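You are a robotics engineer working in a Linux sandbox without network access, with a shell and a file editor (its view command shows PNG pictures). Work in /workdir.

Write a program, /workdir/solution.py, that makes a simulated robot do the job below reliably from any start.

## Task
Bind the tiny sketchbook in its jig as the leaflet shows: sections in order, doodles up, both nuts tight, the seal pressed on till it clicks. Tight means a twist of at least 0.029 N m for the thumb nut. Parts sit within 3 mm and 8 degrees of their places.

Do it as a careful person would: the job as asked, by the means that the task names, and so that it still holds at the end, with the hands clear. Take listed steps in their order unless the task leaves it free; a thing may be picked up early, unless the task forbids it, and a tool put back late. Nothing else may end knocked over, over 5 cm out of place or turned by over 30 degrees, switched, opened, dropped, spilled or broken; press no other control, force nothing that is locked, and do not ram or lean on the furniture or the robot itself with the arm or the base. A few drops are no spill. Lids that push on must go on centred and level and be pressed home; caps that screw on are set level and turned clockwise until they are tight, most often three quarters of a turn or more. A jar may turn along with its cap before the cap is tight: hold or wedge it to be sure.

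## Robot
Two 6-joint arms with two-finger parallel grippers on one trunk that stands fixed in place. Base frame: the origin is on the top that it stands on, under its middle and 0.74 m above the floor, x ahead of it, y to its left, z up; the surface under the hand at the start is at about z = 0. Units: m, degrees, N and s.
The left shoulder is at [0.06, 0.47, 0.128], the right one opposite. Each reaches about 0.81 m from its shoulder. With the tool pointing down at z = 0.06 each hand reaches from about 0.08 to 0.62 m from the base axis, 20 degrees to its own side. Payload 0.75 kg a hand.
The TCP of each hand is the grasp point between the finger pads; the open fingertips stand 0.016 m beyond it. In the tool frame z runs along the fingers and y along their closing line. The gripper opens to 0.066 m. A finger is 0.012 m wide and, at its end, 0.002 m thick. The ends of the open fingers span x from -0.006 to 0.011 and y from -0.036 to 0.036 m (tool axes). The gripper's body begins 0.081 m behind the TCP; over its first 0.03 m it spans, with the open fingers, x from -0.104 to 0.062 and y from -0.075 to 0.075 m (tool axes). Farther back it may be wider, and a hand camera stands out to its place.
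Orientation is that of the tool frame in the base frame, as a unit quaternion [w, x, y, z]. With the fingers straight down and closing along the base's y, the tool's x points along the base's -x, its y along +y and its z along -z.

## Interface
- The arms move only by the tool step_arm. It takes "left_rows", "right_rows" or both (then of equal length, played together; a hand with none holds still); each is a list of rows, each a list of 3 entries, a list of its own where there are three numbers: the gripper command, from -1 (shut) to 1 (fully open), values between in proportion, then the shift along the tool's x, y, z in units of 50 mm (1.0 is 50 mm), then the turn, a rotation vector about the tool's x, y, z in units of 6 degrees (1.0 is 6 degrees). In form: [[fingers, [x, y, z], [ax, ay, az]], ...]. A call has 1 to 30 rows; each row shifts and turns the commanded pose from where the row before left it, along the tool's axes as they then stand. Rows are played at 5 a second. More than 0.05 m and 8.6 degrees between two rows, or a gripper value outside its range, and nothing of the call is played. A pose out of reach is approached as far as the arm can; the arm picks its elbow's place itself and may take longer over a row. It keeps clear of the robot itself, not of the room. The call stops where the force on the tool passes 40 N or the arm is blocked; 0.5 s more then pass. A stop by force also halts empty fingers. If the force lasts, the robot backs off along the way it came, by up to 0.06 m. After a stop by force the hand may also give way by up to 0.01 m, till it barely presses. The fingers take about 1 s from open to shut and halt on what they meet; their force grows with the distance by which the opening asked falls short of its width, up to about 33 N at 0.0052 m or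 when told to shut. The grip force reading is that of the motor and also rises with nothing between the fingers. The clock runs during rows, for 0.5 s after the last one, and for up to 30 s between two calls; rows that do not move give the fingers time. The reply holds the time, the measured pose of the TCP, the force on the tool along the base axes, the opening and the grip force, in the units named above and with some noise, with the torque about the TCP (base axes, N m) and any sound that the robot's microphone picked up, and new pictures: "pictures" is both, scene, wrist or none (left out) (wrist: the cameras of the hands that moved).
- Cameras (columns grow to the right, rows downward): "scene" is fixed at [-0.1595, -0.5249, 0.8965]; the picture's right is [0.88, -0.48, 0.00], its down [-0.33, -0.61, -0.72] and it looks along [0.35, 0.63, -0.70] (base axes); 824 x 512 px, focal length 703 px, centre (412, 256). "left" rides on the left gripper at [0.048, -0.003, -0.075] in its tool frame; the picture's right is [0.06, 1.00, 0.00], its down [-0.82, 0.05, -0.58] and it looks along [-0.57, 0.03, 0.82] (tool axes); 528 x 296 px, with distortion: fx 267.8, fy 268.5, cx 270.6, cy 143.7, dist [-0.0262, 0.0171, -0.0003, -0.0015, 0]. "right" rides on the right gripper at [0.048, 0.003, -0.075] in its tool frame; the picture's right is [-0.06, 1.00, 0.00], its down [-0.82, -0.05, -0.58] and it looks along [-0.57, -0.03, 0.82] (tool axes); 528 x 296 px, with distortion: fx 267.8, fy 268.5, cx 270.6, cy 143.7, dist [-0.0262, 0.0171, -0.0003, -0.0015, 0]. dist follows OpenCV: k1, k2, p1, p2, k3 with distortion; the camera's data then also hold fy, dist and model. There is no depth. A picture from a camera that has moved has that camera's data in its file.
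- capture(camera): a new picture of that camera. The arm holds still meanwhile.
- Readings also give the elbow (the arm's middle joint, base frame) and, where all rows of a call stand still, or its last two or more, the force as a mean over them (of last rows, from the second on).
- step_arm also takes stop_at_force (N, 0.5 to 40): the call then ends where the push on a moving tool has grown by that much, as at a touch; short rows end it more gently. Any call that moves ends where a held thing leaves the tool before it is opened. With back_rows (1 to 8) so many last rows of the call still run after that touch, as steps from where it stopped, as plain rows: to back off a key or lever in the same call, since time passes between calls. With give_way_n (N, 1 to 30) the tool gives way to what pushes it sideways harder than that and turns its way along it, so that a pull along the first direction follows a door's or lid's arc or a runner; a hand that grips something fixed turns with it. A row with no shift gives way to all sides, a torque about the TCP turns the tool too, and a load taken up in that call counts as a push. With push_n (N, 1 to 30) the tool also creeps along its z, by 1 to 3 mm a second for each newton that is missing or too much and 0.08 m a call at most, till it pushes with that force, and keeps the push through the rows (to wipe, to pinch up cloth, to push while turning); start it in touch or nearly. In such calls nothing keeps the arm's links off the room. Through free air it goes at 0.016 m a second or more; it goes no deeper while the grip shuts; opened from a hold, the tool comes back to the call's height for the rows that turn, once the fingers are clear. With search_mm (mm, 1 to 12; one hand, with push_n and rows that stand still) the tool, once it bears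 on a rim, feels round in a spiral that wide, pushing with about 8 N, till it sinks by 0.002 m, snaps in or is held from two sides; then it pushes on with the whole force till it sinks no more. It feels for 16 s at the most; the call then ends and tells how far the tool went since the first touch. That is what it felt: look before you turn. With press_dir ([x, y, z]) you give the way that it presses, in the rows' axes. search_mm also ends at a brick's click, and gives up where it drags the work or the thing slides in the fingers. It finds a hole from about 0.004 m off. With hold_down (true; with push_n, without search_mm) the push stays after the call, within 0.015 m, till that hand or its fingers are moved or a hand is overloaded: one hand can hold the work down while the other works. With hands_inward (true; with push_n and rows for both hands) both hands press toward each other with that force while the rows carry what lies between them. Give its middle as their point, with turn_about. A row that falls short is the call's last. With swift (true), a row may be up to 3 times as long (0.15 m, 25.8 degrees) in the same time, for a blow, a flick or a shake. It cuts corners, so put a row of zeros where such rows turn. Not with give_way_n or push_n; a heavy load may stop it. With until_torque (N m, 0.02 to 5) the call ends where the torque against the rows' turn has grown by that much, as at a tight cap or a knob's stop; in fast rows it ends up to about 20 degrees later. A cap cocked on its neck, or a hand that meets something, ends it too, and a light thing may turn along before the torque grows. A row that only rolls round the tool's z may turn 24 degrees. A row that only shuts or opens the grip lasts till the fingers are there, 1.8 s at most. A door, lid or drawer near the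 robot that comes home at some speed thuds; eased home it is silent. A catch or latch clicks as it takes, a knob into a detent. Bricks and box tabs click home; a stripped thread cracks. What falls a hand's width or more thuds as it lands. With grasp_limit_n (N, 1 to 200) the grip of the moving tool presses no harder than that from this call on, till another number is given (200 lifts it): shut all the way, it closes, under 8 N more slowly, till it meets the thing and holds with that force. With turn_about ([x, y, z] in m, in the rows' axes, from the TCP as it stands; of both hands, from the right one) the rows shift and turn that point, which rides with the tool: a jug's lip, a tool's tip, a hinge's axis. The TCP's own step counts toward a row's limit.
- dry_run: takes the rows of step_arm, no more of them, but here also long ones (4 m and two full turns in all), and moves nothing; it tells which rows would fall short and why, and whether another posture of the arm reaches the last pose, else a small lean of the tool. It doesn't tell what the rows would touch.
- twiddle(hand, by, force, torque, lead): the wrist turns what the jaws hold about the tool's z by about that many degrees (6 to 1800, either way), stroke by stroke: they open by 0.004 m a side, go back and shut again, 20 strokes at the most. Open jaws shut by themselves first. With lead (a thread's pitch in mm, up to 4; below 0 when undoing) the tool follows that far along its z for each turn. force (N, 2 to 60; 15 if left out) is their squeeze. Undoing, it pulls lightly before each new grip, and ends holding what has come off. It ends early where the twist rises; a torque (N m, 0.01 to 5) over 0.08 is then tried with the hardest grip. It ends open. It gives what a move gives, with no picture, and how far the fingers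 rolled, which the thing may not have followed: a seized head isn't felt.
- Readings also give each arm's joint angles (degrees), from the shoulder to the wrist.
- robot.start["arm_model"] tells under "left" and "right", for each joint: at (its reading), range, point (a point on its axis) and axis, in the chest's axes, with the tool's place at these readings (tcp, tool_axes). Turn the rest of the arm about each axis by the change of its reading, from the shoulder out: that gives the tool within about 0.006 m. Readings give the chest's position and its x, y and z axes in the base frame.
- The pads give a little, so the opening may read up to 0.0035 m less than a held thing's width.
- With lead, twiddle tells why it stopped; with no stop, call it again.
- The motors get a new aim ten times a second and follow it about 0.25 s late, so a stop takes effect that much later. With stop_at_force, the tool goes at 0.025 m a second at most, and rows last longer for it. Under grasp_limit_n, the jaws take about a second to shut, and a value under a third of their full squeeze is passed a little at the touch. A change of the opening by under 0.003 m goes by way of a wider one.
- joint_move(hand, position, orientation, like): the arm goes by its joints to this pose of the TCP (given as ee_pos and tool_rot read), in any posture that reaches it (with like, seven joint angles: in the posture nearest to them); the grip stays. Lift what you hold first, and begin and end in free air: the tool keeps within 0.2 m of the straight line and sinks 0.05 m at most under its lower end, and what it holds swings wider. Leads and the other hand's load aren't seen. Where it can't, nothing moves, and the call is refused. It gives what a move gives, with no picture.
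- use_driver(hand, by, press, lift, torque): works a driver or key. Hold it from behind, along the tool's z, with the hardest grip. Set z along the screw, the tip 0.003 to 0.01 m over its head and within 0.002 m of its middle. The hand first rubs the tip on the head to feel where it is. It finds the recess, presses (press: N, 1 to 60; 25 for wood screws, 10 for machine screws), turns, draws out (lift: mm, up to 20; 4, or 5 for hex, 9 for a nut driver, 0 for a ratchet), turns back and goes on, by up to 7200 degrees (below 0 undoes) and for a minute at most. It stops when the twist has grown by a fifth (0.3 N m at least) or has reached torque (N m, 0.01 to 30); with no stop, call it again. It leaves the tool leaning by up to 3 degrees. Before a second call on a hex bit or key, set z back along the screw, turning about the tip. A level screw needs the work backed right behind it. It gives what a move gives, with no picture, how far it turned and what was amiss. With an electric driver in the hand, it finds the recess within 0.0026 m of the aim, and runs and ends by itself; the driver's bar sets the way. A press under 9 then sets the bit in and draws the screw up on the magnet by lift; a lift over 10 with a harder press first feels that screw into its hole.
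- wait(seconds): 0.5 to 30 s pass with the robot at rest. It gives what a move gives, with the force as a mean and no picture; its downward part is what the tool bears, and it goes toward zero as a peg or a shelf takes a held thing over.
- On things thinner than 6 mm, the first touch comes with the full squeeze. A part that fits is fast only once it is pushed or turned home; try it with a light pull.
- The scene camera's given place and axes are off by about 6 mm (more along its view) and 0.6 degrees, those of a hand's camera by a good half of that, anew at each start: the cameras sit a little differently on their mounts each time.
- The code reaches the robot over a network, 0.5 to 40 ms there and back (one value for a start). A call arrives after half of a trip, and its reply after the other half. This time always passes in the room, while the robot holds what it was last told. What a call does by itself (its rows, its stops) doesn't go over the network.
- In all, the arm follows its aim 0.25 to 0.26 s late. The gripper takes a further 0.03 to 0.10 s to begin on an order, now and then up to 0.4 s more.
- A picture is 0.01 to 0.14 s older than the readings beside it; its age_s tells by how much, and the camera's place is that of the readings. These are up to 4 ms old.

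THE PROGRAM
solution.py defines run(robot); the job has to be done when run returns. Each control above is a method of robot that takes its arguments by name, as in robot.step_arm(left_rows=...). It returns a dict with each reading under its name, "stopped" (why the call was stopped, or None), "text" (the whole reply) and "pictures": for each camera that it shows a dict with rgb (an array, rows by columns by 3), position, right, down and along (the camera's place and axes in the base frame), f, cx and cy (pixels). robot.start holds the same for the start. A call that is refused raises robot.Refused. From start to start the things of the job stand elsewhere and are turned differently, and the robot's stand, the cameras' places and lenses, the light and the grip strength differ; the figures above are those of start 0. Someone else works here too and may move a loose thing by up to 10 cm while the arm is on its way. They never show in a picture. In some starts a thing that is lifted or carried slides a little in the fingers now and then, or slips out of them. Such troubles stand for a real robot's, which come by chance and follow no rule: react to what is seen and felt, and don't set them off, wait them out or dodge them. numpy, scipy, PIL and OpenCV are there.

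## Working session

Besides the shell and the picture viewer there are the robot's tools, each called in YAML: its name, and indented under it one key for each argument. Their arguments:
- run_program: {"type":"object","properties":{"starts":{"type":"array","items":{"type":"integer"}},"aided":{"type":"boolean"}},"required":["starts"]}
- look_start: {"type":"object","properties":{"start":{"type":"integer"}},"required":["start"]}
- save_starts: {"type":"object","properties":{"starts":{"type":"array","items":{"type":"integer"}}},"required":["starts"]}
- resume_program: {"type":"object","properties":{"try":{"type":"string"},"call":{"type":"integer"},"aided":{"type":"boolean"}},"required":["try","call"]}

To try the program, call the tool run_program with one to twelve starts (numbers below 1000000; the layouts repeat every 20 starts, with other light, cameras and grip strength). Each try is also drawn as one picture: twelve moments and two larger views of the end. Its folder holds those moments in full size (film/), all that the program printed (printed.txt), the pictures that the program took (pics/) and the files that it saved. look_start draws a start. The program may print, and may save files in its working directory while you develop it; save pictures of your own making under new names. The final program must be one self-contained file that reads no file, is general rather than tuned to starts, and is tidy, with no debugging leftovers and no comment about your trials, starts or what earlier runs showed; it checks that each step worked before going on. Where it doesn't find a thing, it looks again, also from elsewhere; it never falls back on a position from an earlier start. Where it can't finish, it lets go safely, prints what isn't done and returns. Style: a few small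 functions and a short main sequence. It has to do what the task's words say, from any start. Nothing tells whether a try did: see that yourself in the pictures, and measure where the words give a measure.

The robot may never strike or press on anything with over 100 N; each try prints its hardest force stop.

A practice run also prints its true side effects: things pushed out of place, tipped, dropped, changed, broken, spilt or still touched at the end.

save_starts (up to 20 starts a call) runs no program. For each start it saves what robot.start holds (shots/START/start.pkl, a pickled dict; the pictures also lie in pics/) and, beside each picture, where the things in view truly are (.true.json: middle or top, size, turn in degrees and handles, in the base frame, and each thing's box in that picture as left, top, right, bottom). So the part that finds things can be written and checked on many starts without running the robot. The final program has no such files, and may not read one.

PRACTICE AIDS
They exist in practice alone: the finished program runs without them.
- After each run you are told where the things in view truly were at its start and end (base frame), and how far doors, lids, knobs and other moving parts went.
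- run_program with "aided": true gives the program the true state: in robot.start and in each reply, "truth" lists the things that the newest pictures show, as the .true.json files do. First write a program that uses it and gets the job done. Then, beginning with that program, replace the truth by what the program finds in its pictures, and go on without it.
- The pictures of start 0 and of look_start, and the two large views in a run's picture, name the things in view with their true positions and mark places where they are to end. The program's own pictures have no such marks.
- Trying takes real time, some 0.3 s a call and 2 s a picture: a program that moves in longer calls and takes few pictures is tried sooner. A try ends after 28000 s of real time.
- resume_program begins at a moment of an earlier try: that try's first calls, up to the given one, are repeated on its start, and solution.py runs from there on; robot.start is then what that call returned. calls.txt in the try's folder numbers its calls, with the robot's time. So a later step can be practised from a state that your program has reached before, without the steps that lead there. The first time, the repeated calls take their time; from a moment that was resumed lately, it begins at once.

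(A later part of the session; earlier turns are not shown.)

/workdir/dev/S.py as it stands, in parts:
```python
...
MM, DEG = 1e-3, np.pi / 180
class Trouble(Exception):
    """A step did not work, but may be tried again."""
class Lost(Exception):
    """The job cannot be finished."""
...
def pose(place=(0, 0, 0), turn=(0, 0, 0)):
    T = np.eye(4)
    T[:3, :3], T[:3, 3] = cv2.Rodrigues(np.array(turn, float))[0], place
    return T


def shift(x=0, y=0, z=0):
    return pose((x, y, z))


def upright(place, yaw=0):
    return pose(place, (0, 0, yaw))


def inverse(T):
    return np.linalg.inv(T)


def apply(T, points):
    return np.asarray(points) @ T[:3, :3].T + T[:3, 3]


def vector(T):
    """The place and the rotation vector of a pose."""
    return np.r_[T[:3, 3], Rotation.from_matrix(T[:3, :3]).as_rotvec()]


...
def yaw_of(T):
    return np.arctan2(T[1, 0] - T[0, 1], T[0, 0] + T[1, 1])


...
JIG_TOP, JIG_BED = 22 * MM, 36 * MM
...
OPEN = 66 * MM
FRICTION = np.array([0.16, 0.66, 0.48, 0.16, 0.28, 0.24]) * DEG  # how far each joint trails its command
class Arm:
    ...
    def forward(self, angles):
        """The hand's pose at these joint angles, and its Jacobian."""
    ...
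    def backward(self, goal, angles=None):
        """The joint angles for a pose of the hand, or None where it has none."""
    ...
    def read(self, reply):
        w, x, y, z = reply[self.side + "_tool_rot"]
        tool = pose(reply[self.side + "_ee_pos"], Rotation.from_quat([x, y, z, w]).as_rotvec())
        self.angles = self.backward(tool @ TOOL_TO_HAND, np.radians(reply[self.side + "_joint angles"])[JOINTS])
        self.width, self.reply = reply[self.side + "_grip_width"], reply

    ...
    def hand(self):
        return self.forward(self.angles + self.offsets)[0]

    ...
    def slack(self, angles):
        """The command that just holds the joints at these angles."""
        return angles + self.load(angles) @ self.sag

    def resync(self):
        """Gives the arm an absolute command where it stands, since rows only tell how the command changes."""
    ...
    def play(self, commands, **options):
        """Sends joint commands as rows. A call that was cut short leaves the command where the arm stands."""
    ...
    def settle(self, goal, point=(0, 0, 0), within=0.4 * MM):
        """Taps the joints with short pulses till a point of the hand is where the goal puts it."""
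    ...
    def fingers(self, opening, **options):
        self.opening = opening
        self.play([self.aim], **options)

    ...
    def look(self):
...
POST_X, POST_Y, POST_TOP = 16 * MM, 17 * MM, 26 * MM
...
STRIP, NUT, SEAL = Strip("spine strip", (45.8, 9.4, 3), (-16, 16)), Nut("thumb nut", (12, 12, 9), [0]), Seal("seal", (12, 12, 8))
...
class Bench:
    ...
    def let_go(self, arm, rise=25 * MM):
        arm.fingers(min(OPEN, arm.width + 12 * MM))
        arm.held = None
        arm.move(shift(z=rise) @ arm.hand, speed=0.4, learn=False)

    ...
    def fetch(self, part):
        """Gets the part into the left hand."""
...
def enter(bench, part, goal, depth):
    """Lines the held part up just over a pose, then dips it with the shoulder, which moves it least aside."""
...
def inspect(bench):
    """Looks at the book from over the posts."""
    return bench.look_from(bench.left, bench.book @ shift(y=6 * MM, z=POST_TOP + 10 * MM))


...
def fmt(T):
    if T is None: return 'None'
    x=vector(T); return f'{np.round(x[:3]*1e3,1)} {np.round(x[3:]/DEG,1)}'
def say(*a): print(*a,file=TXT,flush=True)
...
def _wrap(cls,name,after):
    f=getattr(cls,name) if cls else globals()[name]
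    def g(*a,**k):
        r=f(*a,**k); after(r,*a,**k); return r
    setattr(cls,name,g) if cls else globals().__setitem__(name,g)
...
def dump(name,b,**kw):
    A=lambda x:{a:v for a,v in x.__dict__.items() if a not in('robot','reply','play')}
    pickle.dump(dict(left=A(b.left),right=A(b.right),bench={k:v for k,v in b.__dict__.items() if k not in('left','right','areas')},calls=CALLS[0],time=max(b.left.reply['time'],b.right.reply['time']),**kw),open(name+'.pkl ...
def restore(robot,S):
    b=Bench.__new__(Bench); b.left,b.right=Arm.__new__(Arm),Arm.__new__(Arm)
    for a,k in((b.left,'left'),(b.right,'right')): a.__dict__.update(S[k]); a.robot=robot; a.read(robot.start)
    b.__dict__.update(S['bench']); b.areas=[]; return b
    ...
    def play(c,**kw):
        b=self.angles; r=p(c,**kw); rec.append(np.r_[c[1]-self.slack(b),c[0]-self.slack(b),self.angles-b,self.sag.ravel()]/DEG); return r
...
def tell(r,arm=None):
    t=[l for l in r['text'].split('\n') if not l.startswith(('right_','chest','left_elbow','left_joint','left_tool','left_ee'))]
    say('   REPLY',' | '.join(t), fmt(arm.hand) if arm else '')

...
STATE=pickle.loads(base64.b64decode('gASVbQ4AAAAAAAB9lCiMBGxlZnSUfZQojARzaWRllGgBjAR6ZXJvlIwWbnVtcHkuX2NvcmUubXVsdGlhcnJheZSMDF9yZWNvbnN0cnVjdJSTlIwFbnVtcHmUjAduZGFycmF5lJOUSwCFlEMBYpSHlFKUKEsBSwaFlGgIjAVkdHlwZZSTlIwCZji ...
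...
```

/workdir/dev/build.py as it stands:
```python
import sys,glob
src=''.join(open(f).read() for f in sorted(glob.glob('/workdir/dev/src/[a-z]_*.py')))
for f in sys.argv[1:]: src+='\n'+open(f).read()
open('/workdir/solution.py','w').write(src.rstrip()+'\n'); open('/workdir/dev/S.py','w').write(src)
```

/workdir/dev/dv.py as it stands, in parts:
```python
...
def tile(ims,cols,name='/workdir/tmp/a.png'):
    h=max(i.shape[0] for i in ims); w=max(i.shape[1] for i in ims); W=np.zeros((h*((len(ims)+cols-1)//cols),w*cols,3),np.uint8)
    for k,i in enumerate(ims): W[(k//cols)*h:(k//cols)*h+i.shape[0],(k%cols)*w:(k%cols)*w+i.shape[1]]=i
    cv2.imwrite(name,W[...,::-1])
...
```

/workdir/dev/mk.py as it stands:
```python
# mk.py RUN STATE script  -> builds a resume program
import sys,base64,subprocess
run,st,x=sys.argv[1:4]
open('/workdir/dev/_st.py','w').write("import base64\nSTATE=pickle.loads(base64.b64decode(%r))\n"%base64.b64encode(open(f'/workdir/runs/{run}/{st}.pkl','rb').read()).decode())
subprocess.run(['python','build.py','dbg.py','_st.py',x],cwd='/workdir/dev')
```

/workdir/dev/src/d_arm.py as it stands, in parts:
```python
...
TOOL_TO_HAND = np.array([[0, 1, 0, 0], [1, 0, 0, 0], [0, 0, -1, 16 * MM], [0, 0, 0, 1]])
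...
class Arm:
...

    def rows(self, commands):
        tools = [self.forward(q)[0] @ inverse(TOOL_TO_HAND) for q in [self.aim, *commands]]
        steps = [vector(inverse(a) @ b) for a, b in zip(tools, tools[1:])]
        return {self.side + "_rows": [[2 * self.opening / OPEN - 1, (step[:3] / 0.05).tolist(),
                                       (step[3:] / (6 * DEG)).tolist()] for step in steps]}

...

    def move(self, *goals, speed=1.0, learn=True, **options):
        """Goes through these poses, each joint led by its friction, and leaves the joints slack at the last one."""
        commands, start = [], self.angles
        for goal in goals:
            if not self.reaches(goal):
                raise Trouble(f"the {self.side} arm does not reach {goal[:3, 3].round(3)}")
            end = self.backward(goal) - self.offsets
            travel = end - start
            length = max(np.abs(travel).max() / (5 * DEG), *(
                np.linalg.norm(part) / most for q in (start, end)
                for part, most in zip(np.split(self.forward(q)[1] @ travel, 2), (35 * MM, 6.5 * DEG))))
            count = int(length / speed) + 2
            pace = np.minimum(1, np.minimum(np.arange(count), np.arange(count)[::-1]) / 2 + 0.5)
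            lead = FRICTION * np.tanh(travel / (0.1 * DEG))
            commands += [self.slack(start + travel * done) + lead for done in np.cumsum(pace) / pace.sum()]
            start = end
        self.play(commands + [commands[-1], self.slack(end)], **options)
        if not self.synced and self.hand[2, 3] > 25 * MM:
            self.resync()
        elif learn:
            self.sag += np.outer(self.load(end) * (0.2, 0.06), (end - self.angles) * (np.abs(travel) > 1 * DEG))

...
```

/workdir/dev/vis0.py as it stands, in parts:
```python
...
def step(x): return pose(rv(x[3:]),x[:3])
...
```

```bash
cd /workdir; grep -v " look " runs/018_start0/log.txt | cut -c1-420
```

```text
  c2 move l to [328.4 220.   72. ] [0.  0.  1.6] err [ 0.3 -0.2 -0.2] [-0.1 -0.2 -0.1] F [ 1.9 -1.  -1.9] w 11.2
  fit thumb nut [328.3 220.5  71.7] [-0.1 -0.2  1.5] score 0.49
  in hand [-0.3  0.7 -0. ] [ 0. -0.  0.]
  c4 move l to [329.1 219.6  64.5] [-0.3 -0.3  1.6] err [ 0.3  0.1 -0.6] [ 0.1 -0.  -0.2] F [-1.1  0.8 -1.5] w 11.2
  c4 settle err [ 0.3  0.1 -0.6] [ 0.1 -0.  -0.2]
  c5 move l to [328.9 220.1  60.5] [0.2 0.1 1.4] err [-0.8  0.3 -1.4] [ 0.3  0.3 -0.2] F [-0.8 -0.5 -3.1] w 11.2
   TRUTH [([327.0, 217.0, 64.0], -98.0, 1, [0.059, 0.069])] [([311.0, 200.0, 50.0], -90.0, 1, [0.036, 0.064])] [328.  220.3  59.1] [0.5 0.4 1.2]
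  STOP left stopped in row 3 (left hand): it sank and bears again, or is held from two sides; the commanded pose is now the measured one [327.9 217.6  53.5] [-0.5  0.   0.6] []
   REPLY time: 676.9 | left_wrist_force: [2.5, -2.9, 2.6] | left_mean force: [-1.62, -0.57, 9.03] | left_wrist_torque: [0.11, -0.03, -0.02] | left_grip_width: 0.0107 | left_grip_force: 9.3 | left joints allow a turn about the tool's z of: [120.0, -220.0] | the left tool went since the first touch: [-0.0009, -0.0009, -0.0045] | stopped in row 3 (left hand): it sank and bears again, or is held from two sides; the comma
   TRUTH [([327.0, 216.0, 63.0], -113.0, 0, [0.059, 0.068])] [([311.0, 199.0, 49.0], -90.0, 0, [0.036, 0.062])] [327.9 217.6  53.5] [-0.5  0.   0.6]
  press [327.8 217.6  53.5] [-0.5  0.   0.6] [-2.6, 3.7, 5.0]
   TRUTH [([327.0, 216.0, 63.0], -113.0, 0, [0.059, 0.068])] [([311.0, 199.0, 49.0], -90.0, 0, [0.036, 0.062])] [327.8 217.6  53.4] [-0.5  0.   0.6]
j6 -46.82281907094374 1.0
  roll 120 [329.1 218.1  52.1] [  -0.2   -0.2 -118.7] lag [ 0.101 -0.247 -0.274  0.157  0.033 -0.809] F [-3.9, 3.6, 0.7] M [0.09, 0.04, 0.09] w 0.0117 t 682.5
   TRUTH [([326.0, 217.0, 64.0], 137.0, 2, [0.059, 0.069])] [([310.0, 200.0, 50.0], -91.0, 2, [0.036, 0.064])] [329.1 218.   52.1] [  -0.3   -0.4 -118.8]
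  c15 fingers 20 -> 19.5 grip 0.1 z 52.2
  roll -331 [329.3 222.9  55.9] [  -0.1    0.2 -149.5] lag [ 0.392 -0.212 -0.436  0.355 -1.014  2.064] F [-5.4, 7.2, 9.4] M [-0.38, -0.14, -0.38] w 0.02 t 688.5
   TRUTH [([363.0, 194.0, 58.0], 100.0, 52, [0.049, 0.067])] [([342.0, 178.0, 61.0], -92.0, 52, [0.033, 0.089])] [329.2 222.9  55.9] [  -0.1    0.3 -149. ]
  c33 settle err [-1.2 -0.6 -0.1] [ 0.2  0.1 -0.7]
  c34 fingers 0 -> 0.0 grip 0.0 z 56.1
  press [327.7 219.7  55.9] [   0.5   -0.8 -149.2] [0.1, 0.2, 3.6]
  roll 330 [326.5 220.3  53.5] [  -0.1    0.  -119.4] lag [-0.019 -0.398 -0.306 -0.031 -0.175  0.082] F [-1.5, 1.3, 1.1] M [0.17, 0.01, -0.06] w 0.0 t 711.9
   TRUTH [([339.0, 196.0, 63.0], 107.0, 0, [0.059, 0.068])] [([323.0, 180.0, 49.0], -92.0, 0, [0.036, 0.062])] [326.5 220.3  53.5] [  -0.1    0.  -119.4]
  c39 fingers 20 -> 20.0 grip 0.0 z 53.9
  roll -332 [326.4 220.3  54.1] [  -0.   -0. -148.] lag [-0.032 -0.716 -0.413  0.044 -0.032  0.651] F [0.4, -0.9, -0.2] M [0.18, 0.21, 0.02] w 0.02 t 717.9
   TRUTH [([340.0, 196.0, 63.0], 106.0, 0, [0.059, 0.068])] [([323.0, 180.0, 49.0], -92.0, 0, [0.036, 0.062])] [326.5 220.3  54.1] [  -0.    -0.  -147.9]
  c43 settle err [-0.1  0.5 -0.7] [ 0.9  0.2 -0.1]
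  c44 fingers 0 -> 0.0 grip 3.0 z 60.5
  press [328.  219.8  60. ] [   0.5   -1.2 -148.3] [0.2, 0.7, 5.1]
  roll 330 [327.5 220.5  58.2] [   0.1   -0.7 -118.4] lag [-0.021 -0.32  -0.355  0.069 -0.041 -0.022] F [-4.0, 3.2, -0.8] M [-0.18, -0.11, 0.02] w 0.0 t 728.5
   TRUTH [([340.0, 196.0, 63.0], 106.0, 0, [0.059, 0.068])] [([323.0, 180.0, 49.0], -92.0, 0, [0.036, 0.062])] [327.5 220.5  58.2] [   0.1   -0.7 -118.7]
  c49 fingers 20 -> 20.0 grip 0.0 z 58.4
  roll -332 [327.9 220.8  58.5] [   0.5   -0.8 -147.9] lag [ 0.014 -0.753 -0.432  0.134  0.055  0.694] F [-0.2, 1.0, -2.6] M [-0.14, -0.27, -0.07] w 0.02 t 734.7
   TRUTH [([340.0, 196.0, 63.0], 106.0, 0, [0.059, 0.068])] [([323.0, 180.0, 49.0], -92.0, 0, [0.036, 0.062])] [327.8 220.9  58.6] [   0.4   -0.7 -147.7]
  c54 settle err [0.2 0.1 0. ] [ 1.   0.3 -0.9]
  c55 fingers 0 -> 0.0 grip 5.7 z 61.3
  press [327.2 221.1  59.9] [   0.6   -1.1 -149.1] [-0.1, 0.4, 3.2]
  roll 330 [327.3 221.7  58.9] [   0.3   -0.7 -118.9] lag [ 0.08  -0.356 -0.345  0.088 -0.045  0.061] F [-3.6, 5.2, 0.7] M [0.01, -0.11, -0.07] w 0.0 t 745.8
   TRUTH [([340.0, 196.0, 63.0], 106.0, 0, [0.059, 0.068])] [([323.0, 180.0, 49.0], -92.0, 0, [0.036, 0.062])] [327.3 221.6  58.9] [   0.3   -0.7 -118.9]
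  c60 fingers 20 -> 20.0 grip 0.0 z 59.1
  roll -331 [327.5 222.2  59.3] [   0.5   -0.6 -148. ] lag [ 0.065 -0.789 -0.352  0.047 -0.172  0.432] F [-2.8, 3.2, -1.3] M [-0.22, -0.19, 0.01] w 0.02 t 751.9
   TRUTH [([340.0, 196.0, 63.0], 106.0, 0, [0.059, 0.068])] [([323.0, 180.0, 49.0], -92.0, 0, [0.036, 0.062])] [327.2 222.4  59.4] [   0.5   -0.6 -147.9]
  c65 settle err [0.3 0.4 0.1] [ 0.9  0.2 -0.4]
  c66 fingers 0 -> 0.0 grip 6.0 z 61.2
  press [327.6 220.3  60.2] [   0.7   -1.  -148.5] [-1.0, 0.6, 3.9]
  roll 330 [326.7 220.9  58.7] [   0.3   -0.5 -118.4] lag [-0.03  -0.305 -0.437  0.042 -0.027 -0.02 ] F [-4.6, 4.2, -0.1] M [-0.21, -0.15, 0.01] w 0.0 t 763.4
   TRUTH [([340.0, 196.0, 63.0], 106.0, 0, [0.059, 0.068])] [([323.0, 180.0, 49.0], -92.0, 0, [0.036, 0.062])] [326.7 220.9  58.7] [   0.3   -0.5 -118.6]
  c71 fingers 20 -> 20.0 grip 0.0 z 58.8
  roll -331 [327.5 220.5  59. ] [   0.6   -0.7 -147.9] lag [ 0.03  -0.822 -0.312  0.029  0.091  0.657] F [1.6, -1.7, -0.5] M [-0.02, -0.16, -0.03] w 0.02 t 769.3
   TRUTH [([340.0, 196.0, 63.0], 106.0, 0, [0.059, 0.068])] [([323.0, 180.0, 49.0], -92.0, 0, [0.036, 0.062])] [327.4 220.5  59. ] [   0.6   -0.7 -147.7]
  c76 settle err [ 0.2 -0.1 -0.2] [ 0.9  0.3 -0.6]
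  c77 fingers 0 -> 0.0 grip 26.1 z 60.9
  press [326.8 220.9  60. ] [   0.6   -0.9 -148.4] [-2.4, 2.2, 4.2]
  roll 330 [326.4 220.8  58.2] [   0.1   -0.7 -118.3] lag [ 0.028 -0.356 -0.408 -0.059  0.083 -0.023] F [-4.1, 5.4, 0.1] M [-0.12, -0.1, -0.02] w 0.0 t 780.5
   TRUTH [([340.0, 196.0, 63.0], 106.0, 0, [0.059, 0.068])] [([323.0, 180.0, 49.0], -92.0, 0, [0.036, 0.062])] [326.5 220.8  58.2] [   0.2   -0.6 -118.7]
  c82 fingers 20 -> 20.0 grip 0.1 z 58.4
  roll -332 [325.7 220.9  58.5] [   0.3   -0.6 -148. ] lag [-0.043 -0.735 -0.446 -0.049 -0.11   0.774] F [1.5, -1.1, -0.3] M [0.22, 0.16, -0.01] w 0.02 t 786.6
   TRUTH [([340.0, 196.0, 63.0], 106.0, 0, [0.059, 0.068])] [([323.0, 180.0, 49.0], -92.0, 0, [0.036, 0.062])] [325.9 220.8  58.5] [   0.3   -0.6 -147.9]
  c85 settle err [ 0.1  0.1 -0.1] [ 1.   0.3 -0.2]
  c86 fingers 0 -> 0.0 grip 6.4 z 61.0
  press [327.4 220.4  60.1] [   0.7   -1.  -148.5] [-0.1, -0.3, 4.5]
  roll 330 [326.8 221.1  58.3] [   0.2   -0.6 -118.2] lag [ 0.045 -0.338 -0.433 -0.07   0.061 -0.112] F [-3.1, 3.5, 0.4] M [-0.12, -0.01, 0.08] w 0.0 t 796.1
   TRUTH [([340.0, 196.0, 63.0], 106.0, 0, [0.059, 0.068])] [([323.0, 180.0, 49.0], -92.0, 0, [0.036, 0.062])] [326.8 221.1  58.3] [   0.3   -0.5 -118.3]
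  c91 fingers 20 -> 20.0 grip 0.0 z 58.2
  roll -331 [327.  221.5  58.3] [   0.6   -0.5 -148.1] lag [ 0.    -0.772 -0.444  0.117  0.039  0.783] F [-0.9, 1.0, -2.3] M [-0.1, -0.25, -0.06] w 0.02 t 802.2
   TRUTH [([340.0, 196.0, 63.0], 106.0, 0, [0.059, 0.068])] [([323.0, 180.0, 49.0], -92.0, 0, [0.036, 0.062])] [326.9 221.6  58.5] [   0.5   -0.4 -148. ]
  c94 settle err [0.2 0.2 0. ] [ 0.9  0.3 -0.8]
  c95 fingers 0 -> 0.0 grip 5.2 z 61.1
  press [327.1 220.2  60.6] [   0.9   -0.9 -149. ] [-0.6, 0.3, 4.6]
  roll 330 [326.8 220.6  58.2] [   0.4   -0.6 -118.8] lag [ 0.011 -0.363 -0.423 -0.021  0.15   0.156] F [0.3, -0.7, 1.5] M [-0.05, 0.1, 0.07] w 0.0 t 811.5
   TRUTH [([340.0, 196.0, 63.0], 106.0, 0, [0.059, 0.068])] [([323.0, 180.0, 49.0], -92.0, 0, [0.036, 0.062])] [326.8 220.6  58.1] [   0.4   -0.6 -118.8]
  c100 fingers 20 -> 20.0 grip 0.0 z 58.3
  roll -332 [327.1 220.4  58.4] [   0.6   -0.7 -148.1] lag [ 0.039 -0.794 -0.371 -0.036  0.022  0.878] F [3.7, -2.8, 0.2] M [0.22, 0.17, -0.02] w 0.02 t 817.4
   TRUTH [([340.0, 196.0, 63.0], 106.0, 0, [0.059, 0.068])] [([323.0, 180.0, 49.0], -92.0, 0, [0.036, 0.062])] [327.  220.2  58.4] [   0.6   -0.7 -147.9]
  c103 settle err [-0.  -0.  -0.5] [ 0.9  0.5 -0.4]
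  c104 fingers 0 -> 0.0 grip 0.1 z 60.6
  press [327.1 220.4  59.6] [   1.    -1.  -148.5] [-1.3, 2.0, 3.4]
  roll 330 [326.3 221.6  57.5] [   0.4   -0.4 -118.6] lag [ 0.037 -0.39  -0.446 -0.008 -0.065  0.212] F [-1.8, 2.3, 0.7] M [-0.09, 0.06, 0.08] w 0.0 t 826.6
   TRUTH [([340.0, 196.0, 63.0], 106.0, 0, [0.059, 0.068])] [([323.0, 180.0, 49.0], -92.0, 0, [0.036, 0.062])] [326.4 221.6  57.5] [   0.4   -0.4 -118.6]
  c109 fingers 20 -> 20.0 grip 0.1 z 57.6
  roll -331 [327.5 221.1  57.6] [   0.9   -0.7 -148. ] lag [ 0.021 -0.794 -0.394  0.076  0.285  0.751] F [4.3, -3.3, 1.2] M [0.25, 0.15, -0.04] w 0.02 t 832.6
   TRUTH [([340.0, 196.0, 63.0], 106.0, 0, [0.059, 0.068])] [([323.0, 180.0, 49.0], -92.0, 0, [0.036, 0.062])] [327.5 221.   57.6] [   0.9   -0.7 -147.7]
  c115 settle err [ 0.3  0.5 -0.6] [ 1.   0.4 -1. ]
  c116 fingers 0 -> 0.0 grip 25.6 z 60.5
  press [327.  220.5  60.3] [   1.   -1. -149.] [-1.1, 0.7, 3.4]
  roll 330 [326.9 220.8  57.7] [   0.5   -0.7 -118.9] lag [ 0.042 -0.314 -0.47   0.007  0.137  0.283] F [-3.1, 3.2, 0.0] M [-0.12, -0.04, 0.03] w 0.0 t 844.6
   TRUTH [([340.0, 196.0, 63.0], 106.0, 0, [0.059, 0.068])] [([323.0, 180.0, 49.0], -92.0, 0, [0.036, 0.062])] [326.9 220.8  57.7] [   0.6   -0.6 -119.1]
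```

```bash
cd /workdir/dev && cat > x5.py <<'E'
def truth(L,name='nut'):
    return [(np.round(np.array(t['centre'])*1e3).astype(int).tolist(),int(t['yaw']),t['tilt'],t['foot_top_z']) for t in L.reply.get('truth',[]) if name in t['name'] and t['centre'][2]>0.04]
def roll(L,angle,pace=23.5*DEG,**o):
    if L.hand[2,3]<55.3*MM: raise Lost('too low')
    n=int(abs(angle)/pace)+1
    L.read(L.robot.step_arm(left_rows=[[2*L.opening/OPEN-1,[0,0,0],[0,0,angle/n/(6*DEG)]]]*n,**o))
    if L.reply['stopped']: L.aim,L.synced=L.angles,False
    else: L.aim=L.backward(L.forward(L.aim)[0]@pose(turn=(0,0,-angle)),L.angles)
    say('R',round(angle/DEG),fmt(L.hand),'lag6 %.2f'%((L.aim-L.angles)[5]/DEG),'Mz',L.reply['left_wrist_torque'][2],'w',L.width,'t',L.reply['time'])
def go(robot):
    b=restore(robot,STATE); L=b.left
    for a in (b.left,b.right): a.sag=np.array([[0, -0.75, -0.4, 0, 0, -0.1], [0, -0.37, 0, 0, 0, 0]]) * DEG; a.nudges=np.tile(1.4*FRICTION,(2,1)); a.synced=False
    L.resync(); L.span=L.width
    b.book=upright((0.3114,0.2031,JIG_BED),1.6*DEG); b.level=18.2*MM
    post=b.book@shift(POST_X,POST_Y,POST_TOP)
    def pic():
        v=L.look(); say('T',truth(L),truth(L,'back')[:1]); return v
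    L.held=shift(0,0.6*MM,0)
    enter(b,NUT,post,3.5*MM); pic()
    def press(f):
        up=np.sign(L.forward(L.angles)[1][2,1])*np.eye(6)[1]
        L.play([L.slack(L.angles)-f*up*FRICTION])
    press(1.0); roll(L,120*DEG,12*DEG); pic()
    for k in range(8):
        z=truth(L)[0][3][0]
        L.play([L.slack(L.angles)]); L.fingers(20*MM)
        if not L.synced: L.resync()
        L.settle(upright((post[0,3],post[1,3],z+3*MM),yaw_of(L.hand)),within=0.6*MM); L.play([L.slack(L.angles)])
        roll(L,-(abs(L.angles[5])+165*DEG))
        L.settle(upright((post[0,3],post[1,3],z+3*MM),yaw_of(L.hand)),within=0.6*MM)
        L.fingers(0,grasp_limit_n=10); press(1.0)
        roll(L,330*DEG,15*DEG,until_torque=0.05); pic()
        if L.reply['stopped'] or truth(L,'back')[0][2]>3: break
E
python mk.py 014_start0 nut x5.py; python -c "import S"
```

```text
(no output)
```

resume_program:
  try: "014_start0"
  call: 335
  aided: true

```text
start 0: the program ran to its end; ended at 802 s after 98 calls; force stops 0; side effects: none; picture: runs/019_start0/film.png
truly, at the start (base frame, m): back cover middle [0.174, 0.239, 0.013], turned -176.0 degrees; page section middle [0.355, 0.429, 0.016], turned -86.0 degrees; page section middle [0.247, -0.146, 0.016], turned -95.0 degrees; page section middle [0.266, 0.501, 0.016], turned -86.0 degrees; page section middle [0.253, -0.068, 0.016], turned -95.0 degrees; page section middle [0.361, 0.351, 0.016], turned -86.0 degrees; page section middle [0.277, 0.345, 0.016], turned -86.0 degrees; page section middle [0.259, 0.01, 0.016], turned -95.0 degrees; front cover middle [0.343, 0.003, 0.018], turned -95.0 degrees; spine strip middle [0.331, -0.152, 0.017], turned -95.0 degrees; thumb nut middle [0.413,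 -0.021, 0.017], turned -95.0 degrees; thumb nut middle [0.409, -0.08, 0.017], turned -95.0 degrees; round seal middle [0.404, -0.14, 0.016], turned -95.0 degrees; yellow t-shirt middle [0.311, -0.379, 0.037], its own corners (two of the hem, then the upper outer ends) [[0.23, -0.334, 0.002], [0.398, -0.31, 0.012], [0.376, -0.364, 0.001], [0.276, -0.38, 0.001]], the middle of its top edge [0.398, -0.439, 0.006], 19% lying open; binding parts board middle [0.345, 0.428, 0.008], turned -86.0 degrees; binding jig middle [0.31, 0.2, 0.02], turned -90.0 degrees
truly, at the end (base frame, m): back cover middle [0.309, 0.201, 0.051], turned -89.0 degrees; front cover middle [0.31, 0.202, 0.055], turned -88.0 degrees; spine strip middle [0.309, 0.218, 0.054], turned 92.0 degrees; thumb nut middle [0.324, 0.219, 0.06], turned -120.0 degrees; thumb nut middle [0.122, 0.114, 0.005], turned -98.0 degrees; binding jig middle [0.31, 0.2, 0.02], turned -90.0 degrees; yellow t-shirt middle [0.311, -0.379, 0.037], its own corners (two of the hem, then the upper outer ends) [[0.23, -0.334, 0.002], [0.398, -0.31, 0.012], [0.376, -0.364, 0.001], [0.276, -0.38, 0.001]], the middle of its top edge [0.398, -0.439, 0.006], 19% lying open; binding parts board middle [0.327, -0.074, 0.008], turned -95.0 degrees; binding parts board middle [0.345, 0.428, 0.008], turned -86.0 degrees; binding leaflet middle [0.62, 0.204, 0.133], turned -92.0 degrees
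```

```bash
cd /workdir; d=$(ls -d runs/*/ | tail -1); echo $d; grep -E "^(R|T) |STOP|SOUND|Error|Lost" $d/log.txt | cut -c1-200
```

```text
runs/019_start0/
T [([326, 217, 65], -94, 1, [0.06, 0.069])] [([310, 201, 49], -90, 0, [0.036, 0.062])]
R 120 [326.8 219.9  58.8] [  -0.1    0.2 -118.2] lag6 -0.37 Mz 0.0 w 0.0112 t 674.7
T [([326, 217, 64], 145, 1, [0.059, 0.068])] [([310, 201, 50], -90, 1, [0.037, 0.063])]
R -331 [327.4 219.7  62.1] [   0.2   -0.5 -147.7] lag6 -0.03 Mz -0.08 w 0.0203 t 682.5
R 330 [326.7 220.   61.5] [   0.    -0.2 -117.6] lag6 -0.39 Mz -0.01 w 0.0107 t 691.3
T [([326, 217, 63], 174, 2, [0.058, 0.067])] [([310, 201, 50], -90, 2, [0.036, 0.064])]
R -330 [327.1 221.   61.5] [  -0.    -0.  -148.2] lag6 0.41 Mz -0.03 w 0.0198 t 699.8
R 330 [327.  219.8  61.1] [  -0.    -0.  -118.4] lag6 -0.02 Mz -0.04 w 0.0107 t 707.6
T [([326, 217, 62], -144, 1, [0.057, 0.067])] [([310, 201, 50], -90, 1, [0.036, 0.063])]
R -332 [326.2 220.9  60.8] [  -0.3    0.4 -148.4] lag6 0.64 Mz -0.01 w 0.0198 t 717.0
R 330 [326.6 219.7  59.8] [   0.2    0.3 -118.9] lag6 -0.53 Mz -0.06 w 0.0112 t 728.0
T [([326, 217, 61], -111, 1, [0.057, 0.066])] [([310, 200, 49], -90, 1, [0.036, 0.063])]
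R -332 [326.3 219.6  60.4] [   0.1    0.3 -148.1] lag6 0.49 Mz 0.09 w 0.02 t 735.6
R 330 [326.8 219.5  59.1] [   0.3    0.8 -118.9] lag6 -0.11 Mz -0.02 w 0.0112 t 747.1
T [([326, 217, 61], -83, 0, [0.056, 0.065])] [([310, 200, 49], -90, 0, [0.036, 0.063])]
R -332 [326.  220.6  59.9] [   0.1    1.  -148.4] lag6 0.51 Mz -0.04 w 0.0203 t 754.7
R 330 [326.7 219.7  59. ] [   0.2    0.9 -119.1] lag6 0.17 Mz -0.01 w 0.0107 t 763.7
T [([326, 217, 60], -53, 1, [0.056, 0.065])] [([310, 200, 50], -90, 1, [0.036, 0.063])]
R -332 [326.4 221.   59.1] [  -0.     1.1 -148.1] lag6 0.54 Mz 0.04 w 0.0198 t 775.9
R 330 [326.8 219.7  59. ] [   0.2    0.9 -119.3] lag6 0.17 Mz 0.0 w 0.0112 t 785.0
T [([326, 217, 59], -20, 1, [0.055, 0.064])] [([310, 200, 49], -90, 1, [0.036, 0.063])]
R -333 [327.  220.2  58.3] [  -0.3    1.  -148.5] lag6 0.87 Mz 0.01 w 0.02 t 792.5
  STOP left stopped in row 22 (left hand): the held thing left the tool; the commanded pose is now the measured one [334.8 225.   58.9] [  1.    0.5 -67.4] []
R 330 [334.8 225.   58.9] [  1.    0.5 -67.4] lag6 0.00 Mz -0.1 w 0.0 t 800.9
T [([324, 219, 60], -120, 5, [0.055, 0.066])] [([309, 201, 51], -89, 5, [0.036, 0.067])]
```

```bash
cd /workdir/dev
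python - <<'E'
p='src/d_arm.py'; s=open(p).read()
a=s.index("    def rows("); b=s.index("    def move(")
s=s[:a]+'''    def row(self, step):
        return [2 * self.opening / OPEN - 1, (step[:3] / 0.05).tolist(), (step[3:] / (6 * DEG)).tolist()]

    def rows(self, commands):
        tools = [self.forward(q)[0] @ inverse(TOOL_TO_HAND) for q in [self.aim, *commands]]
        return [self.row(vector(inverse(a) @ b)) for a, b in zip(tools, tools[1:])]

    def clears_base(self, goal):
        """Whether the gripper's body keeps clear of the arm's own base, with a little to spare."""
        way = (self.pivots[0] - apply(goal, (0, 0, 0.1)))[:2]
        if np.linalg.norm(way) > 0.21:
            return True
        end = self.backward(shift(*(12 * MM * way / np.linalg.norm(way))) @ goal) - self.offsets
        rows = self.rows(np.linspace(self.aim, end, 13)[1:])
        return "fall short" not in self.robot.dry_run(**{self.side + "_rows": rows})["text"]

    def send(self, rows, aim, **options):
        """Plays rows that end at this command. Tells why they were cut short, which leaves the command unknown."""
        self.read(self.robot.step_arm(**{self.side + "_rows": rows}, **options))
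        stopped = self.reply["stopped"] or next((key for key in self.reply if "out of reach" in key), "")
        self.aim, self.synced = (self.angles, False) if stopped else (aim, self.synced)
        return stopped

    def play(self, commands, **options):
        for first in range(0, len(commands), 30):
            some = commands[first:first + 30]
            stopped = self.send(self.rows(some), some[-1], **options)
            if stopped:
                raise Trouble(f"the {self.side} arm was {stopped}")

    def roll(self, angle, pace, hold, **options):
        """Takes up a command, then rolls the hand clockwise by the last joint alone."""
        count = int(abs(angle) / pace) + 1
        aim = self.backward(self.forward(hold)[0] @ upright((0, 0, 0), -angle), hold + np.eye(6)[5] * angle)
        return self.send(self.rows([hold]) + [self.row(np.eye(6)[5] * angle / count)] * count, aim, **options)

    def push(self, force, **options):
        """Presses along the fingers. Tells whether something clicked."""
        self.send([self.row(np.zeros(6))] * 8, self.aim, push_n=force, **options)
        self.aim, self.synced = self.angles, False
        return "click" in str(self.reply.get("heard"))

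'''+s[b:]
open(p,'w').write(s)
E
cat > x5.py <<'E'
def truth(L,name='nut'):
    return [(np.round(np.array(t['centre'])*1e3).astype(int).tolist(),int(t['yaw']),t['tilt'],t['foot_top_z']) for t in L.reply.get('truth',[]) if name in t['name'] and t['centre'][2]>0.04]
_wrap(Arm,'roll',lambda r,L,angle,*a,**k: angle>0 and say('R',round(angle/DEG),fmt(L.hand),'lag6 %.2f'%((L.aim-L.angles)[5]/DEG),'Mz',L.reply['left_wrist_torque'][2],'w',L.width,'t',L.reply['time']))
def go(robot):
    b=restore(robot,STATE); L=b.left
    for a in (b.left,b.right): a.sag=np.array([[0, -0.75, -0.4, 0, 0, -0.1], [0, -0.37, 0, 0, 0, 0]]) * DEG; a.nudges=np.tile(1.4*FRICTION,(2,1)); a.resync()
    L.span=L.width
    b.book=upright((0.3114,0.2031,JIG_BED),1.6*DEG); b.level=18.2*MM
    post=b.book@shift(POST_X,POST_Y,POST_TOP)
    def pic(n='nut'):
        v=L.look(); say('T',truth(L,n),truth(L,'back')[:1]); return v
    L.held=shift(0,0.6*MM,0)
    enter(b,NUT,post,4*MM)
    lean=lambda: L.slack(L.angles)+1.2*np.eye(6)[1]*FRICTION*-np.sign(L.forward(L.angles)[1][2,1])
    L.roll(120*DEG,15*DEG,lean()); pic()
    def regrip(back,force):
        L.play([L.slack(L.angles)]); L.fingers(20*MM)
        if not L.synced: L.resync()
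        if L.hand[2,3]<55.5*MM: L.settle(upright((post[0,3],post[1,3],57.3*MM),yaw_of(L.hand)),within=0.6*MM)
        if L.hand[2,3]<55.3*MM: raise Lost('low')
        if back: L.roll(-back,23*DEG,L.slack(L.angles))
        L.settle(upright((post[0,3],post[1,3],57.3*MM),yaw_of(L.hand)),within=0.6*MM)
        L.fingers(0,grasp_limit_n=force)
    for k in range(9):
        regrip(L.angles[5]+165*DEG,15)
        stop=L.roll(330*DEG,(23 if k<5 else 12)*DEG,lean(),until_torque=0.03)
        if stop or k>4: pic()
        if stop and k>4: break
    for force,tq in ((15,0.03),(15,0.05),(20,0.07),(33,0.1),(33,0.15)):
        regrip(40*DEG,force); L.roll(30*DEG,3*DEG,lean(),until_torque=tq); say('T',force,tq); pic()
    L.play([L.slack(L.angles)]); b.let_go(L); b.taken.append(post); dump('tight',b)
    v=inspect(b); say('T',truth(L,'front'))
    b.fetch(SEAL); stud=upright((0.3117,0.1951,JIG_BED+19.2*MM),1.6*DEG)
    enter(b,SEAL,stud,0); pic('seal'); dump('seal',b)
    L.fingers(0,grasp_limit_n=200)
    r=L.push(10,search_mm=3); tell(L.reply,L); pic('seal')
    for f in (15,20,30):
        if not r: r=L.push(f); tell(L.reply,L); pic('seal')
    L.move(L.hand,learn=False); b.let_go(L); inspect(b); pic('seal')
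E
python mk.py 014_start0 nut x5.py; python -c "import S"
```

```text
(no output)
```

resume_program:
  try: "014_start0"
  call: 335
  aided: true

```text
start 0: the program ran to its end; ended at 950 s after 227 calls; force stops 1, the hardest at 43 N; side effects: none; picture: runs/020_start0/film.png
truly, at the start (base frame, m): back cover middle [0.174, 0.239, 0.013], turned -176.0 degrees; page section middle [0.355, 0.429, 0.016], turned -86.0 degrees; page section middle [0.247, -0.146, 0.016], turned -95.0 degrees; page section middle [0.266, 0.501, 0.016], turned -86.0 degrees; page section middle [0.253, -0.068, 0.016], turned -95.0 degrees; page section middle [0.361, 0.351, 0.016], turned -86.0 degrees; page section middle [0.277, 0.345, 0.016], turned -86.0 degrees; page section middle [0.259, 0.01, 0.016], turned -95.0 degrees; front cover middle [0.343, 0.003, 0.018], turned -95.0 degrees; spine strip middle [0.331, -0.152, 0.017], turned -95.0 degrees; thumb nut middle [0.413, -0.021, 0.017], turned -95.0 degrees; thumb nut middle [0.409, -0.08, 0.017], turned -95.0 degrees; round seal middle [0.404, -0.14, 0.016], turned -95.0 degrees; yellow t-shirt middle [0.311, -0.379, 0.037], its own corners (two of the hem, then the upper outer ends) [[0.23, -0.334, 0.002], [0.398, -0.31, 0.012], [0.376, -0.364, 0.001], [0.276, -0.38, 0.001]], the middle of its top edge [0.398, -0.439, 0.006], 19% lying open; binding parts board middle [0.345, 0.428, 0.008], turned -86.0 degrees; binding jig middle [0.31, 0.2, 0.02], turned -90.0 degrees
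truly, at the end (base frame, m): back cover middle [0.311, 0.2, 0.049], turned -90.0 degrees; page section middle [0.31, 0.201, 0.039], turned -90.0 degrees; page section middle [0.311, 0.201, 0.04], turned -90.0 degrees; page section middle [0.311, 0.201, 0.042], turned -90.0 degrees; page section middle [0.31, 0.201, 0.044], turned -90.0 degrees; page section middle [0.311, 0.201, 0.045], turned -89.0 degrees; front cover middle [0.311, 0.201, 0.052], turned -89.0 degrees; spine strip middle [0.31, 0.217, 0.053], turned 91.0 degrees; thumb nut middle [0.327, 0.217, 0.063], turned 3.0 degrees; thumb nut middle [0.122, 0.114, 0.005], turned -98.0 degrees; round seal middle [0.314, 0.187, 0.057], turned -98.0 degrees; binding jig middle [0.31, 0.2, 0.02], turned -90.0 degrees; yellow t-shirt middle [0.311, -0.379, 0.037], its own corners (two of the hem, then the upper outer ends) [[0.23, -0.334, 0.002], [0.398, -0.31, 0.012], [0.376, -0.364, 0.001], [0.276, -0.38, 0.001]], the middle of its top edge [0.398, -0.439, 0.006], 19% lying open; binding parts board middle [0.327, -0.074, 0.008], turned -95.0 degrees; binding parts board middle [0.345, 0.428, 0.008], turned -86.0 degrees; binding leaflet middle [0.62, 0.204, 0.133], turned -92.0 degrees
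```

```bash
cd /workdir; d=$(ls -d runs/*/ | tail -1); echo $d; grep -E "^(R|T) |STOP|SOUND|Error|Lost|TROUBLE|sighted|in hand" $d/log.txt | cut -c1-170; grep REPLY $d/log.txt | cut -c1-500
```

```text
runs/020_start0/
  in hand [-0.3  0.8 -0. ] [ 0. -0.  0.]
R 120 [327.  219.5  58.4] [  -0.2    0.3 -118.7] lag6 -0.48 Mz 0.03 w 0.0112 t 669.4
T [([326, 217, 63], 145, 1, [0.059, 0.068])] [([310, 201, 50], -90, 1, [0.036, 0.063])]
R 1 [327.8 219.6  58.1] [  -0.3    0.  -120. ] lag6 0.17 Mz -0.02 w 0.0203 t 672.7
  STOP left None [326.9 220.5  57.3] [   0.     0.5 -128. ] [('left hand out of reach, approached as far as the arm can', 'row 2 (row 2: joint 6 at its end (1 is at the s
R 330 [326.9 220.5  57.3] [   0.     0.5 -128. ] lag6 0.00 Mz 0.0 w 0.0112 t 675.9
T [([326, 218, 63], 137, 2, [0.058, 0.068])] [([310, 201, 50], -90, 2, [0.036, 0.063])]
  STOP left None [327.2 219.3  57.6] [   0.6    0.2 -128.6] [('left hand out of reach, approached as far as the arm can', 'row 2 (row 2: joint 6 at its end (1 is at the s
R 10 [327.2 219.3  57.6] [   0.6    0.2 -128.6] lag6 0.00 Mz 0.09 w 0.0203 t 680.0
  STOP left None [326.2 219.1  58.7] [   1.2    0.4 -129.3] [('left hand out of reach, approached as far as the arm can', 'row 2 (row 2: joint 6 at its end (1 is at the s
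R 330 [326.2 219.1  58.7] [   1.2    0.4 -129.3] lag6 0.00 Mz 0.07 w 0.0112 t 697.1
T [([326, 216, 64], 136, 0, [0.059, 0.068])] [([310, 200, 50], -90, 0, [0.036, 0.063])]
  STOP left None [327.2 216.9  61.2] [   1.8    0.  -129.6] [('left hand out of reach, approached as far as the arm can', 'row 2 (row 2: joint 6 at its end (1 is at the s
R 10 [327.2 216.9  61.2] [   1.8    0.  -129.6] lag6 0.00 Mz 0.03 w 0.0203 t 701.2
  STOP left None [326.9 218.7  59.5] [   2.2    0.7 -130.2] [('left hand out of reach, approached as far as the arm can', 'row 2 (row 2: joint 6 at its end (1 is at the s
R 330 [326.9 218.7  59.5] [   2.2    0.7 -130.2] lag6 0.00 Mz 0.0 w 0.0112 t 704.4
T [([327, 216, 64], 135, 1, [0.059, 0.068])] [([311, 199, 49], -90, 1, [0.036, 0.063])]
  STOP left None [326.3 216.7  61.8] [   2.7    0.4 -130.7] [('left hand out of reach, approached as far as the arm can', 'row 2 (row 2: joint 6 at its end (1 is at the s
R 10 [326.3 216.7  61.8] [   2.7    0.4 -130.7] lag6 0.00 Mz 0.02 w 0.0203 t 708.5
  STOP left None [326.8 218.9  59.6] [   3.2    0.9 -131.1] [('left hand out of reach, approached as far as the arm can', 'row 2 (row 2: joint 6 at its end (1 is at the s
R 330 [326.8 218.9  59.6] [   3.2    0.9 -131.1] lag6 0.00 Mz 0.02 w 0.0112 t 723.8
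T [([326, 216, 64], 135, 1, [0.059, 0.068])] [([310, 199, 49], -90, 1, [0.036, 0.063])]
  STOP left None [327.  217.5  62.3] [   3.8    0.9 -131.9] [('left hand out of reach, approached as far as the arm can', 'row 2 (row 2: joint 6 at its end (1 is at the s
R 10 [327.  217.5  62.3] [   3.8    0.9 -131.9] lag6 0.00 Mz 0.06 w 0.0203 t 727.9
  STOP left None [326.9 218.3  59.9] [   4.4    1.8 -132.4] [('left hand out of reach, approached as far as the arm can', 'row 2 (row 2: joint 6 at its end (1 is at the s
R 330 [326.9 218.3  59.9] [   4.4    1.8 -132.4] lag6 0.00 Mz 0.07 w 0.0112 t 745.2
T [([326, 215, 65], 133, 2, [0.06, 0.07])] [([310, 199, 50], -90, 2, [0.036, 0.064])]
  STOP left None [326.8 215.7  62.3] [   5.2    1.6 -133.1] [('left hand out of reach, approached as far as the arm can', 'row 2 (row 2: joint 6 at its end (1 is at the s
R 10 [326.8 215.7  62.3] [   5.2    1.6 -133.1] lag6 0.00 Mz 0.04 w 0.0203 t 749.3
  STOP left None [326.3 219.   58.8] [   5.5    2.8 -133.5] [('left hand out of reach, approached as far as the arm can', 'row 2 (row 2: joint 6 at its end (1 is at the s
R 330 [326.3 219.   58.8] [   5.5    2.8 -133.5] lag6 0.00 Mz 0.1 w 0.0114 t 766.3
T [([326, 215, 64], 133, 2, [0.059, 0.069])] [([310, 199, 50], -90, 2, [0.036, 0.063])]
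R 30 [326.3 219.4  56.3] [   5.5    2.5 -123.5] lag6 -0.67 Mz 0.0 w 0.0114 t 779.5
T 15 0.03
T [([326, 216, 63], 105, 1, [0.059, 0.068])] [([310, 200, 49], -90, 1, [0.036, 0.063])]
  STOP left stopped in row 5 (left hand): the torque grew by the amount asked; the commanded pose is now the measured one [326.5 219.5  57.9] [  5.    0.6 -92.8] []
R 30 [326.5 219.5  57.9] [  5.    0.6 -92.8] lag6 0.00 Mz -0.06 w 0.0109 t 789.1
T 15 0.05
T [([326, 217, 63], 103, 0, [0.058, 0.068])] [([310, 200, 49], -90, 0, [0.036, 0.062])]
R 30 [327.6 219.5  56.3] [  4.9   0.3 -83.3] lag6 -0.22 Mz -0.03 w 0.0104 t 799.1
T 20 0.07
T [([326, 217, 63], 73, 1, [0.058, 0.068])] [([310, 200, 49], -90, 1, [0.036, 0.063])]
R 30 [327.6 219.6  57.9] [  4.9  -0.2 -73.6] lag6 -0.45 Mz 0.03 w 0.0104 t 810.4
T 33 0.1
T [([326, 217, 63], 40, 2, [0.058, 0.068])] [([310, 200, 50], -90, 2, [0.036, 0.064])]
R 30 [327.6 219.9  57. ] [  4.8  -0.6 -63.8] lag6 -0.62 Mz 0.11 w 0.0101 t 820.0
T 33 0.15
T [([326, 217, 63], 3, 2, [0.058, 0.068])] [([310, 201, 50], -90, 2, [0.036, 0.064])]
T [([310, 200, 52], -91, 0, [0.049, 0.055])]
  sighted [ 412.2 -138.5   14.8] [0. 0. 0.]
  sighted [137.   49.2   0. ] [0. 0. 0.]
  in hand [ 0.2  1.9 -0.5] [ 0. -0.  0.]
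T [([310, 192, 60], -93, 0, [0.056, 0.064])] [([310, 200, 49], -90, 0, [0.036, 0.062])]
T [([312, 189, 57], -98, 28, [0.05, 0.064])] [([310, 201, 49], -90, 0, [0.036, 0.062])]
T [([312, 188, 57], -97, 28, [0.05, 0.063])] [([310, 201, 49], -90, 0, [0.036, 0.062])]
T [([313, 188, 57], -97, 28, [0.05, 0.063])] [([310, 201, 49], -90, 0, [0.036, 0.062])]
  STOP left stopped in row 4 (left hand): the force on the tool passed its limit at 43 N (the readings are from after the stop); the commanded pose is now the measured on
T [([314, 187, 57], -97, 27, [0.05, 0.064])] [([311, 200, 49], -90, 0, [0.036, 0.062])]
T [([314, 187, 57], -98, 26, [0.05, 0.064])] [([311, 200, 49], -90, 0, [0.036, 0.062])]
   REPLY time: 934.0 | left_wrist_force: [-3.4, 0.6, 9.4] | left_mean force: [0.68, -2.31, 11.81] | left_wrist_torque: [-0.22, -0.15, -0.02] | left_grip_width: 0.0109 | left_grip_force: 33.0 | left joints allow a turn about the tool's z of: [130.0, -210.0] | the left tool went since the first touch: [-0.0014, 0.0006, -0.0021] [313.4 190.2  50.8] [-1.2 -0.6 -0.1]
   REPLY time: 936.9 | left_wrist_force: [0.0, -3.8, 17.0] | left_mean force: [-1.49, -2.34, 18.01] | left_wrist_torque: [0.23, 0.37, 0.06] | left_grip_width: 0.0109 | left_grip_force: 33.2 | left joints allow a turn about the tool's z of: [130.0, -210.0] [313.8 189.8  50.6] [-1.4 -0.7  0.8]
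   REPLY time: 939.8 | left_wrist_force: [-2.0, -1.7, 23.5] | left_mean force: [-2.39, -1.27, 23.39] | left_wrist_torque: [0.3, 0.39, 0.05] | left_grip_width: 0.0109 | left_grip_force: 33.0 | left joints allow a turn about the tool's z of: [130.0, -210.0] [314.3 189.3  50.5] [-1.5 -0.9  0.8]
   REPLY time: 941.8 | left_wrist_force: [0.7, -1.5, 2.9] | left_mean force: [-4.07, 1.19, 31.56] | left_wrist_torque: [0.29, 0.11, -0.04] | left_grip_width: 0.0109 | left_grip_force: 33.3 | left joints allow a turn about the tool's z of: [130.0, -210.0] | stops so far: 1, the hardest at 43 N | stopped in row 4 (left hand): the force on the tool passed its limit at 43 N (the readings are from after the stop); the commanded pose is now the measured one [315.  188.5  51. ] [-1.8 -1.1  0.9]
```

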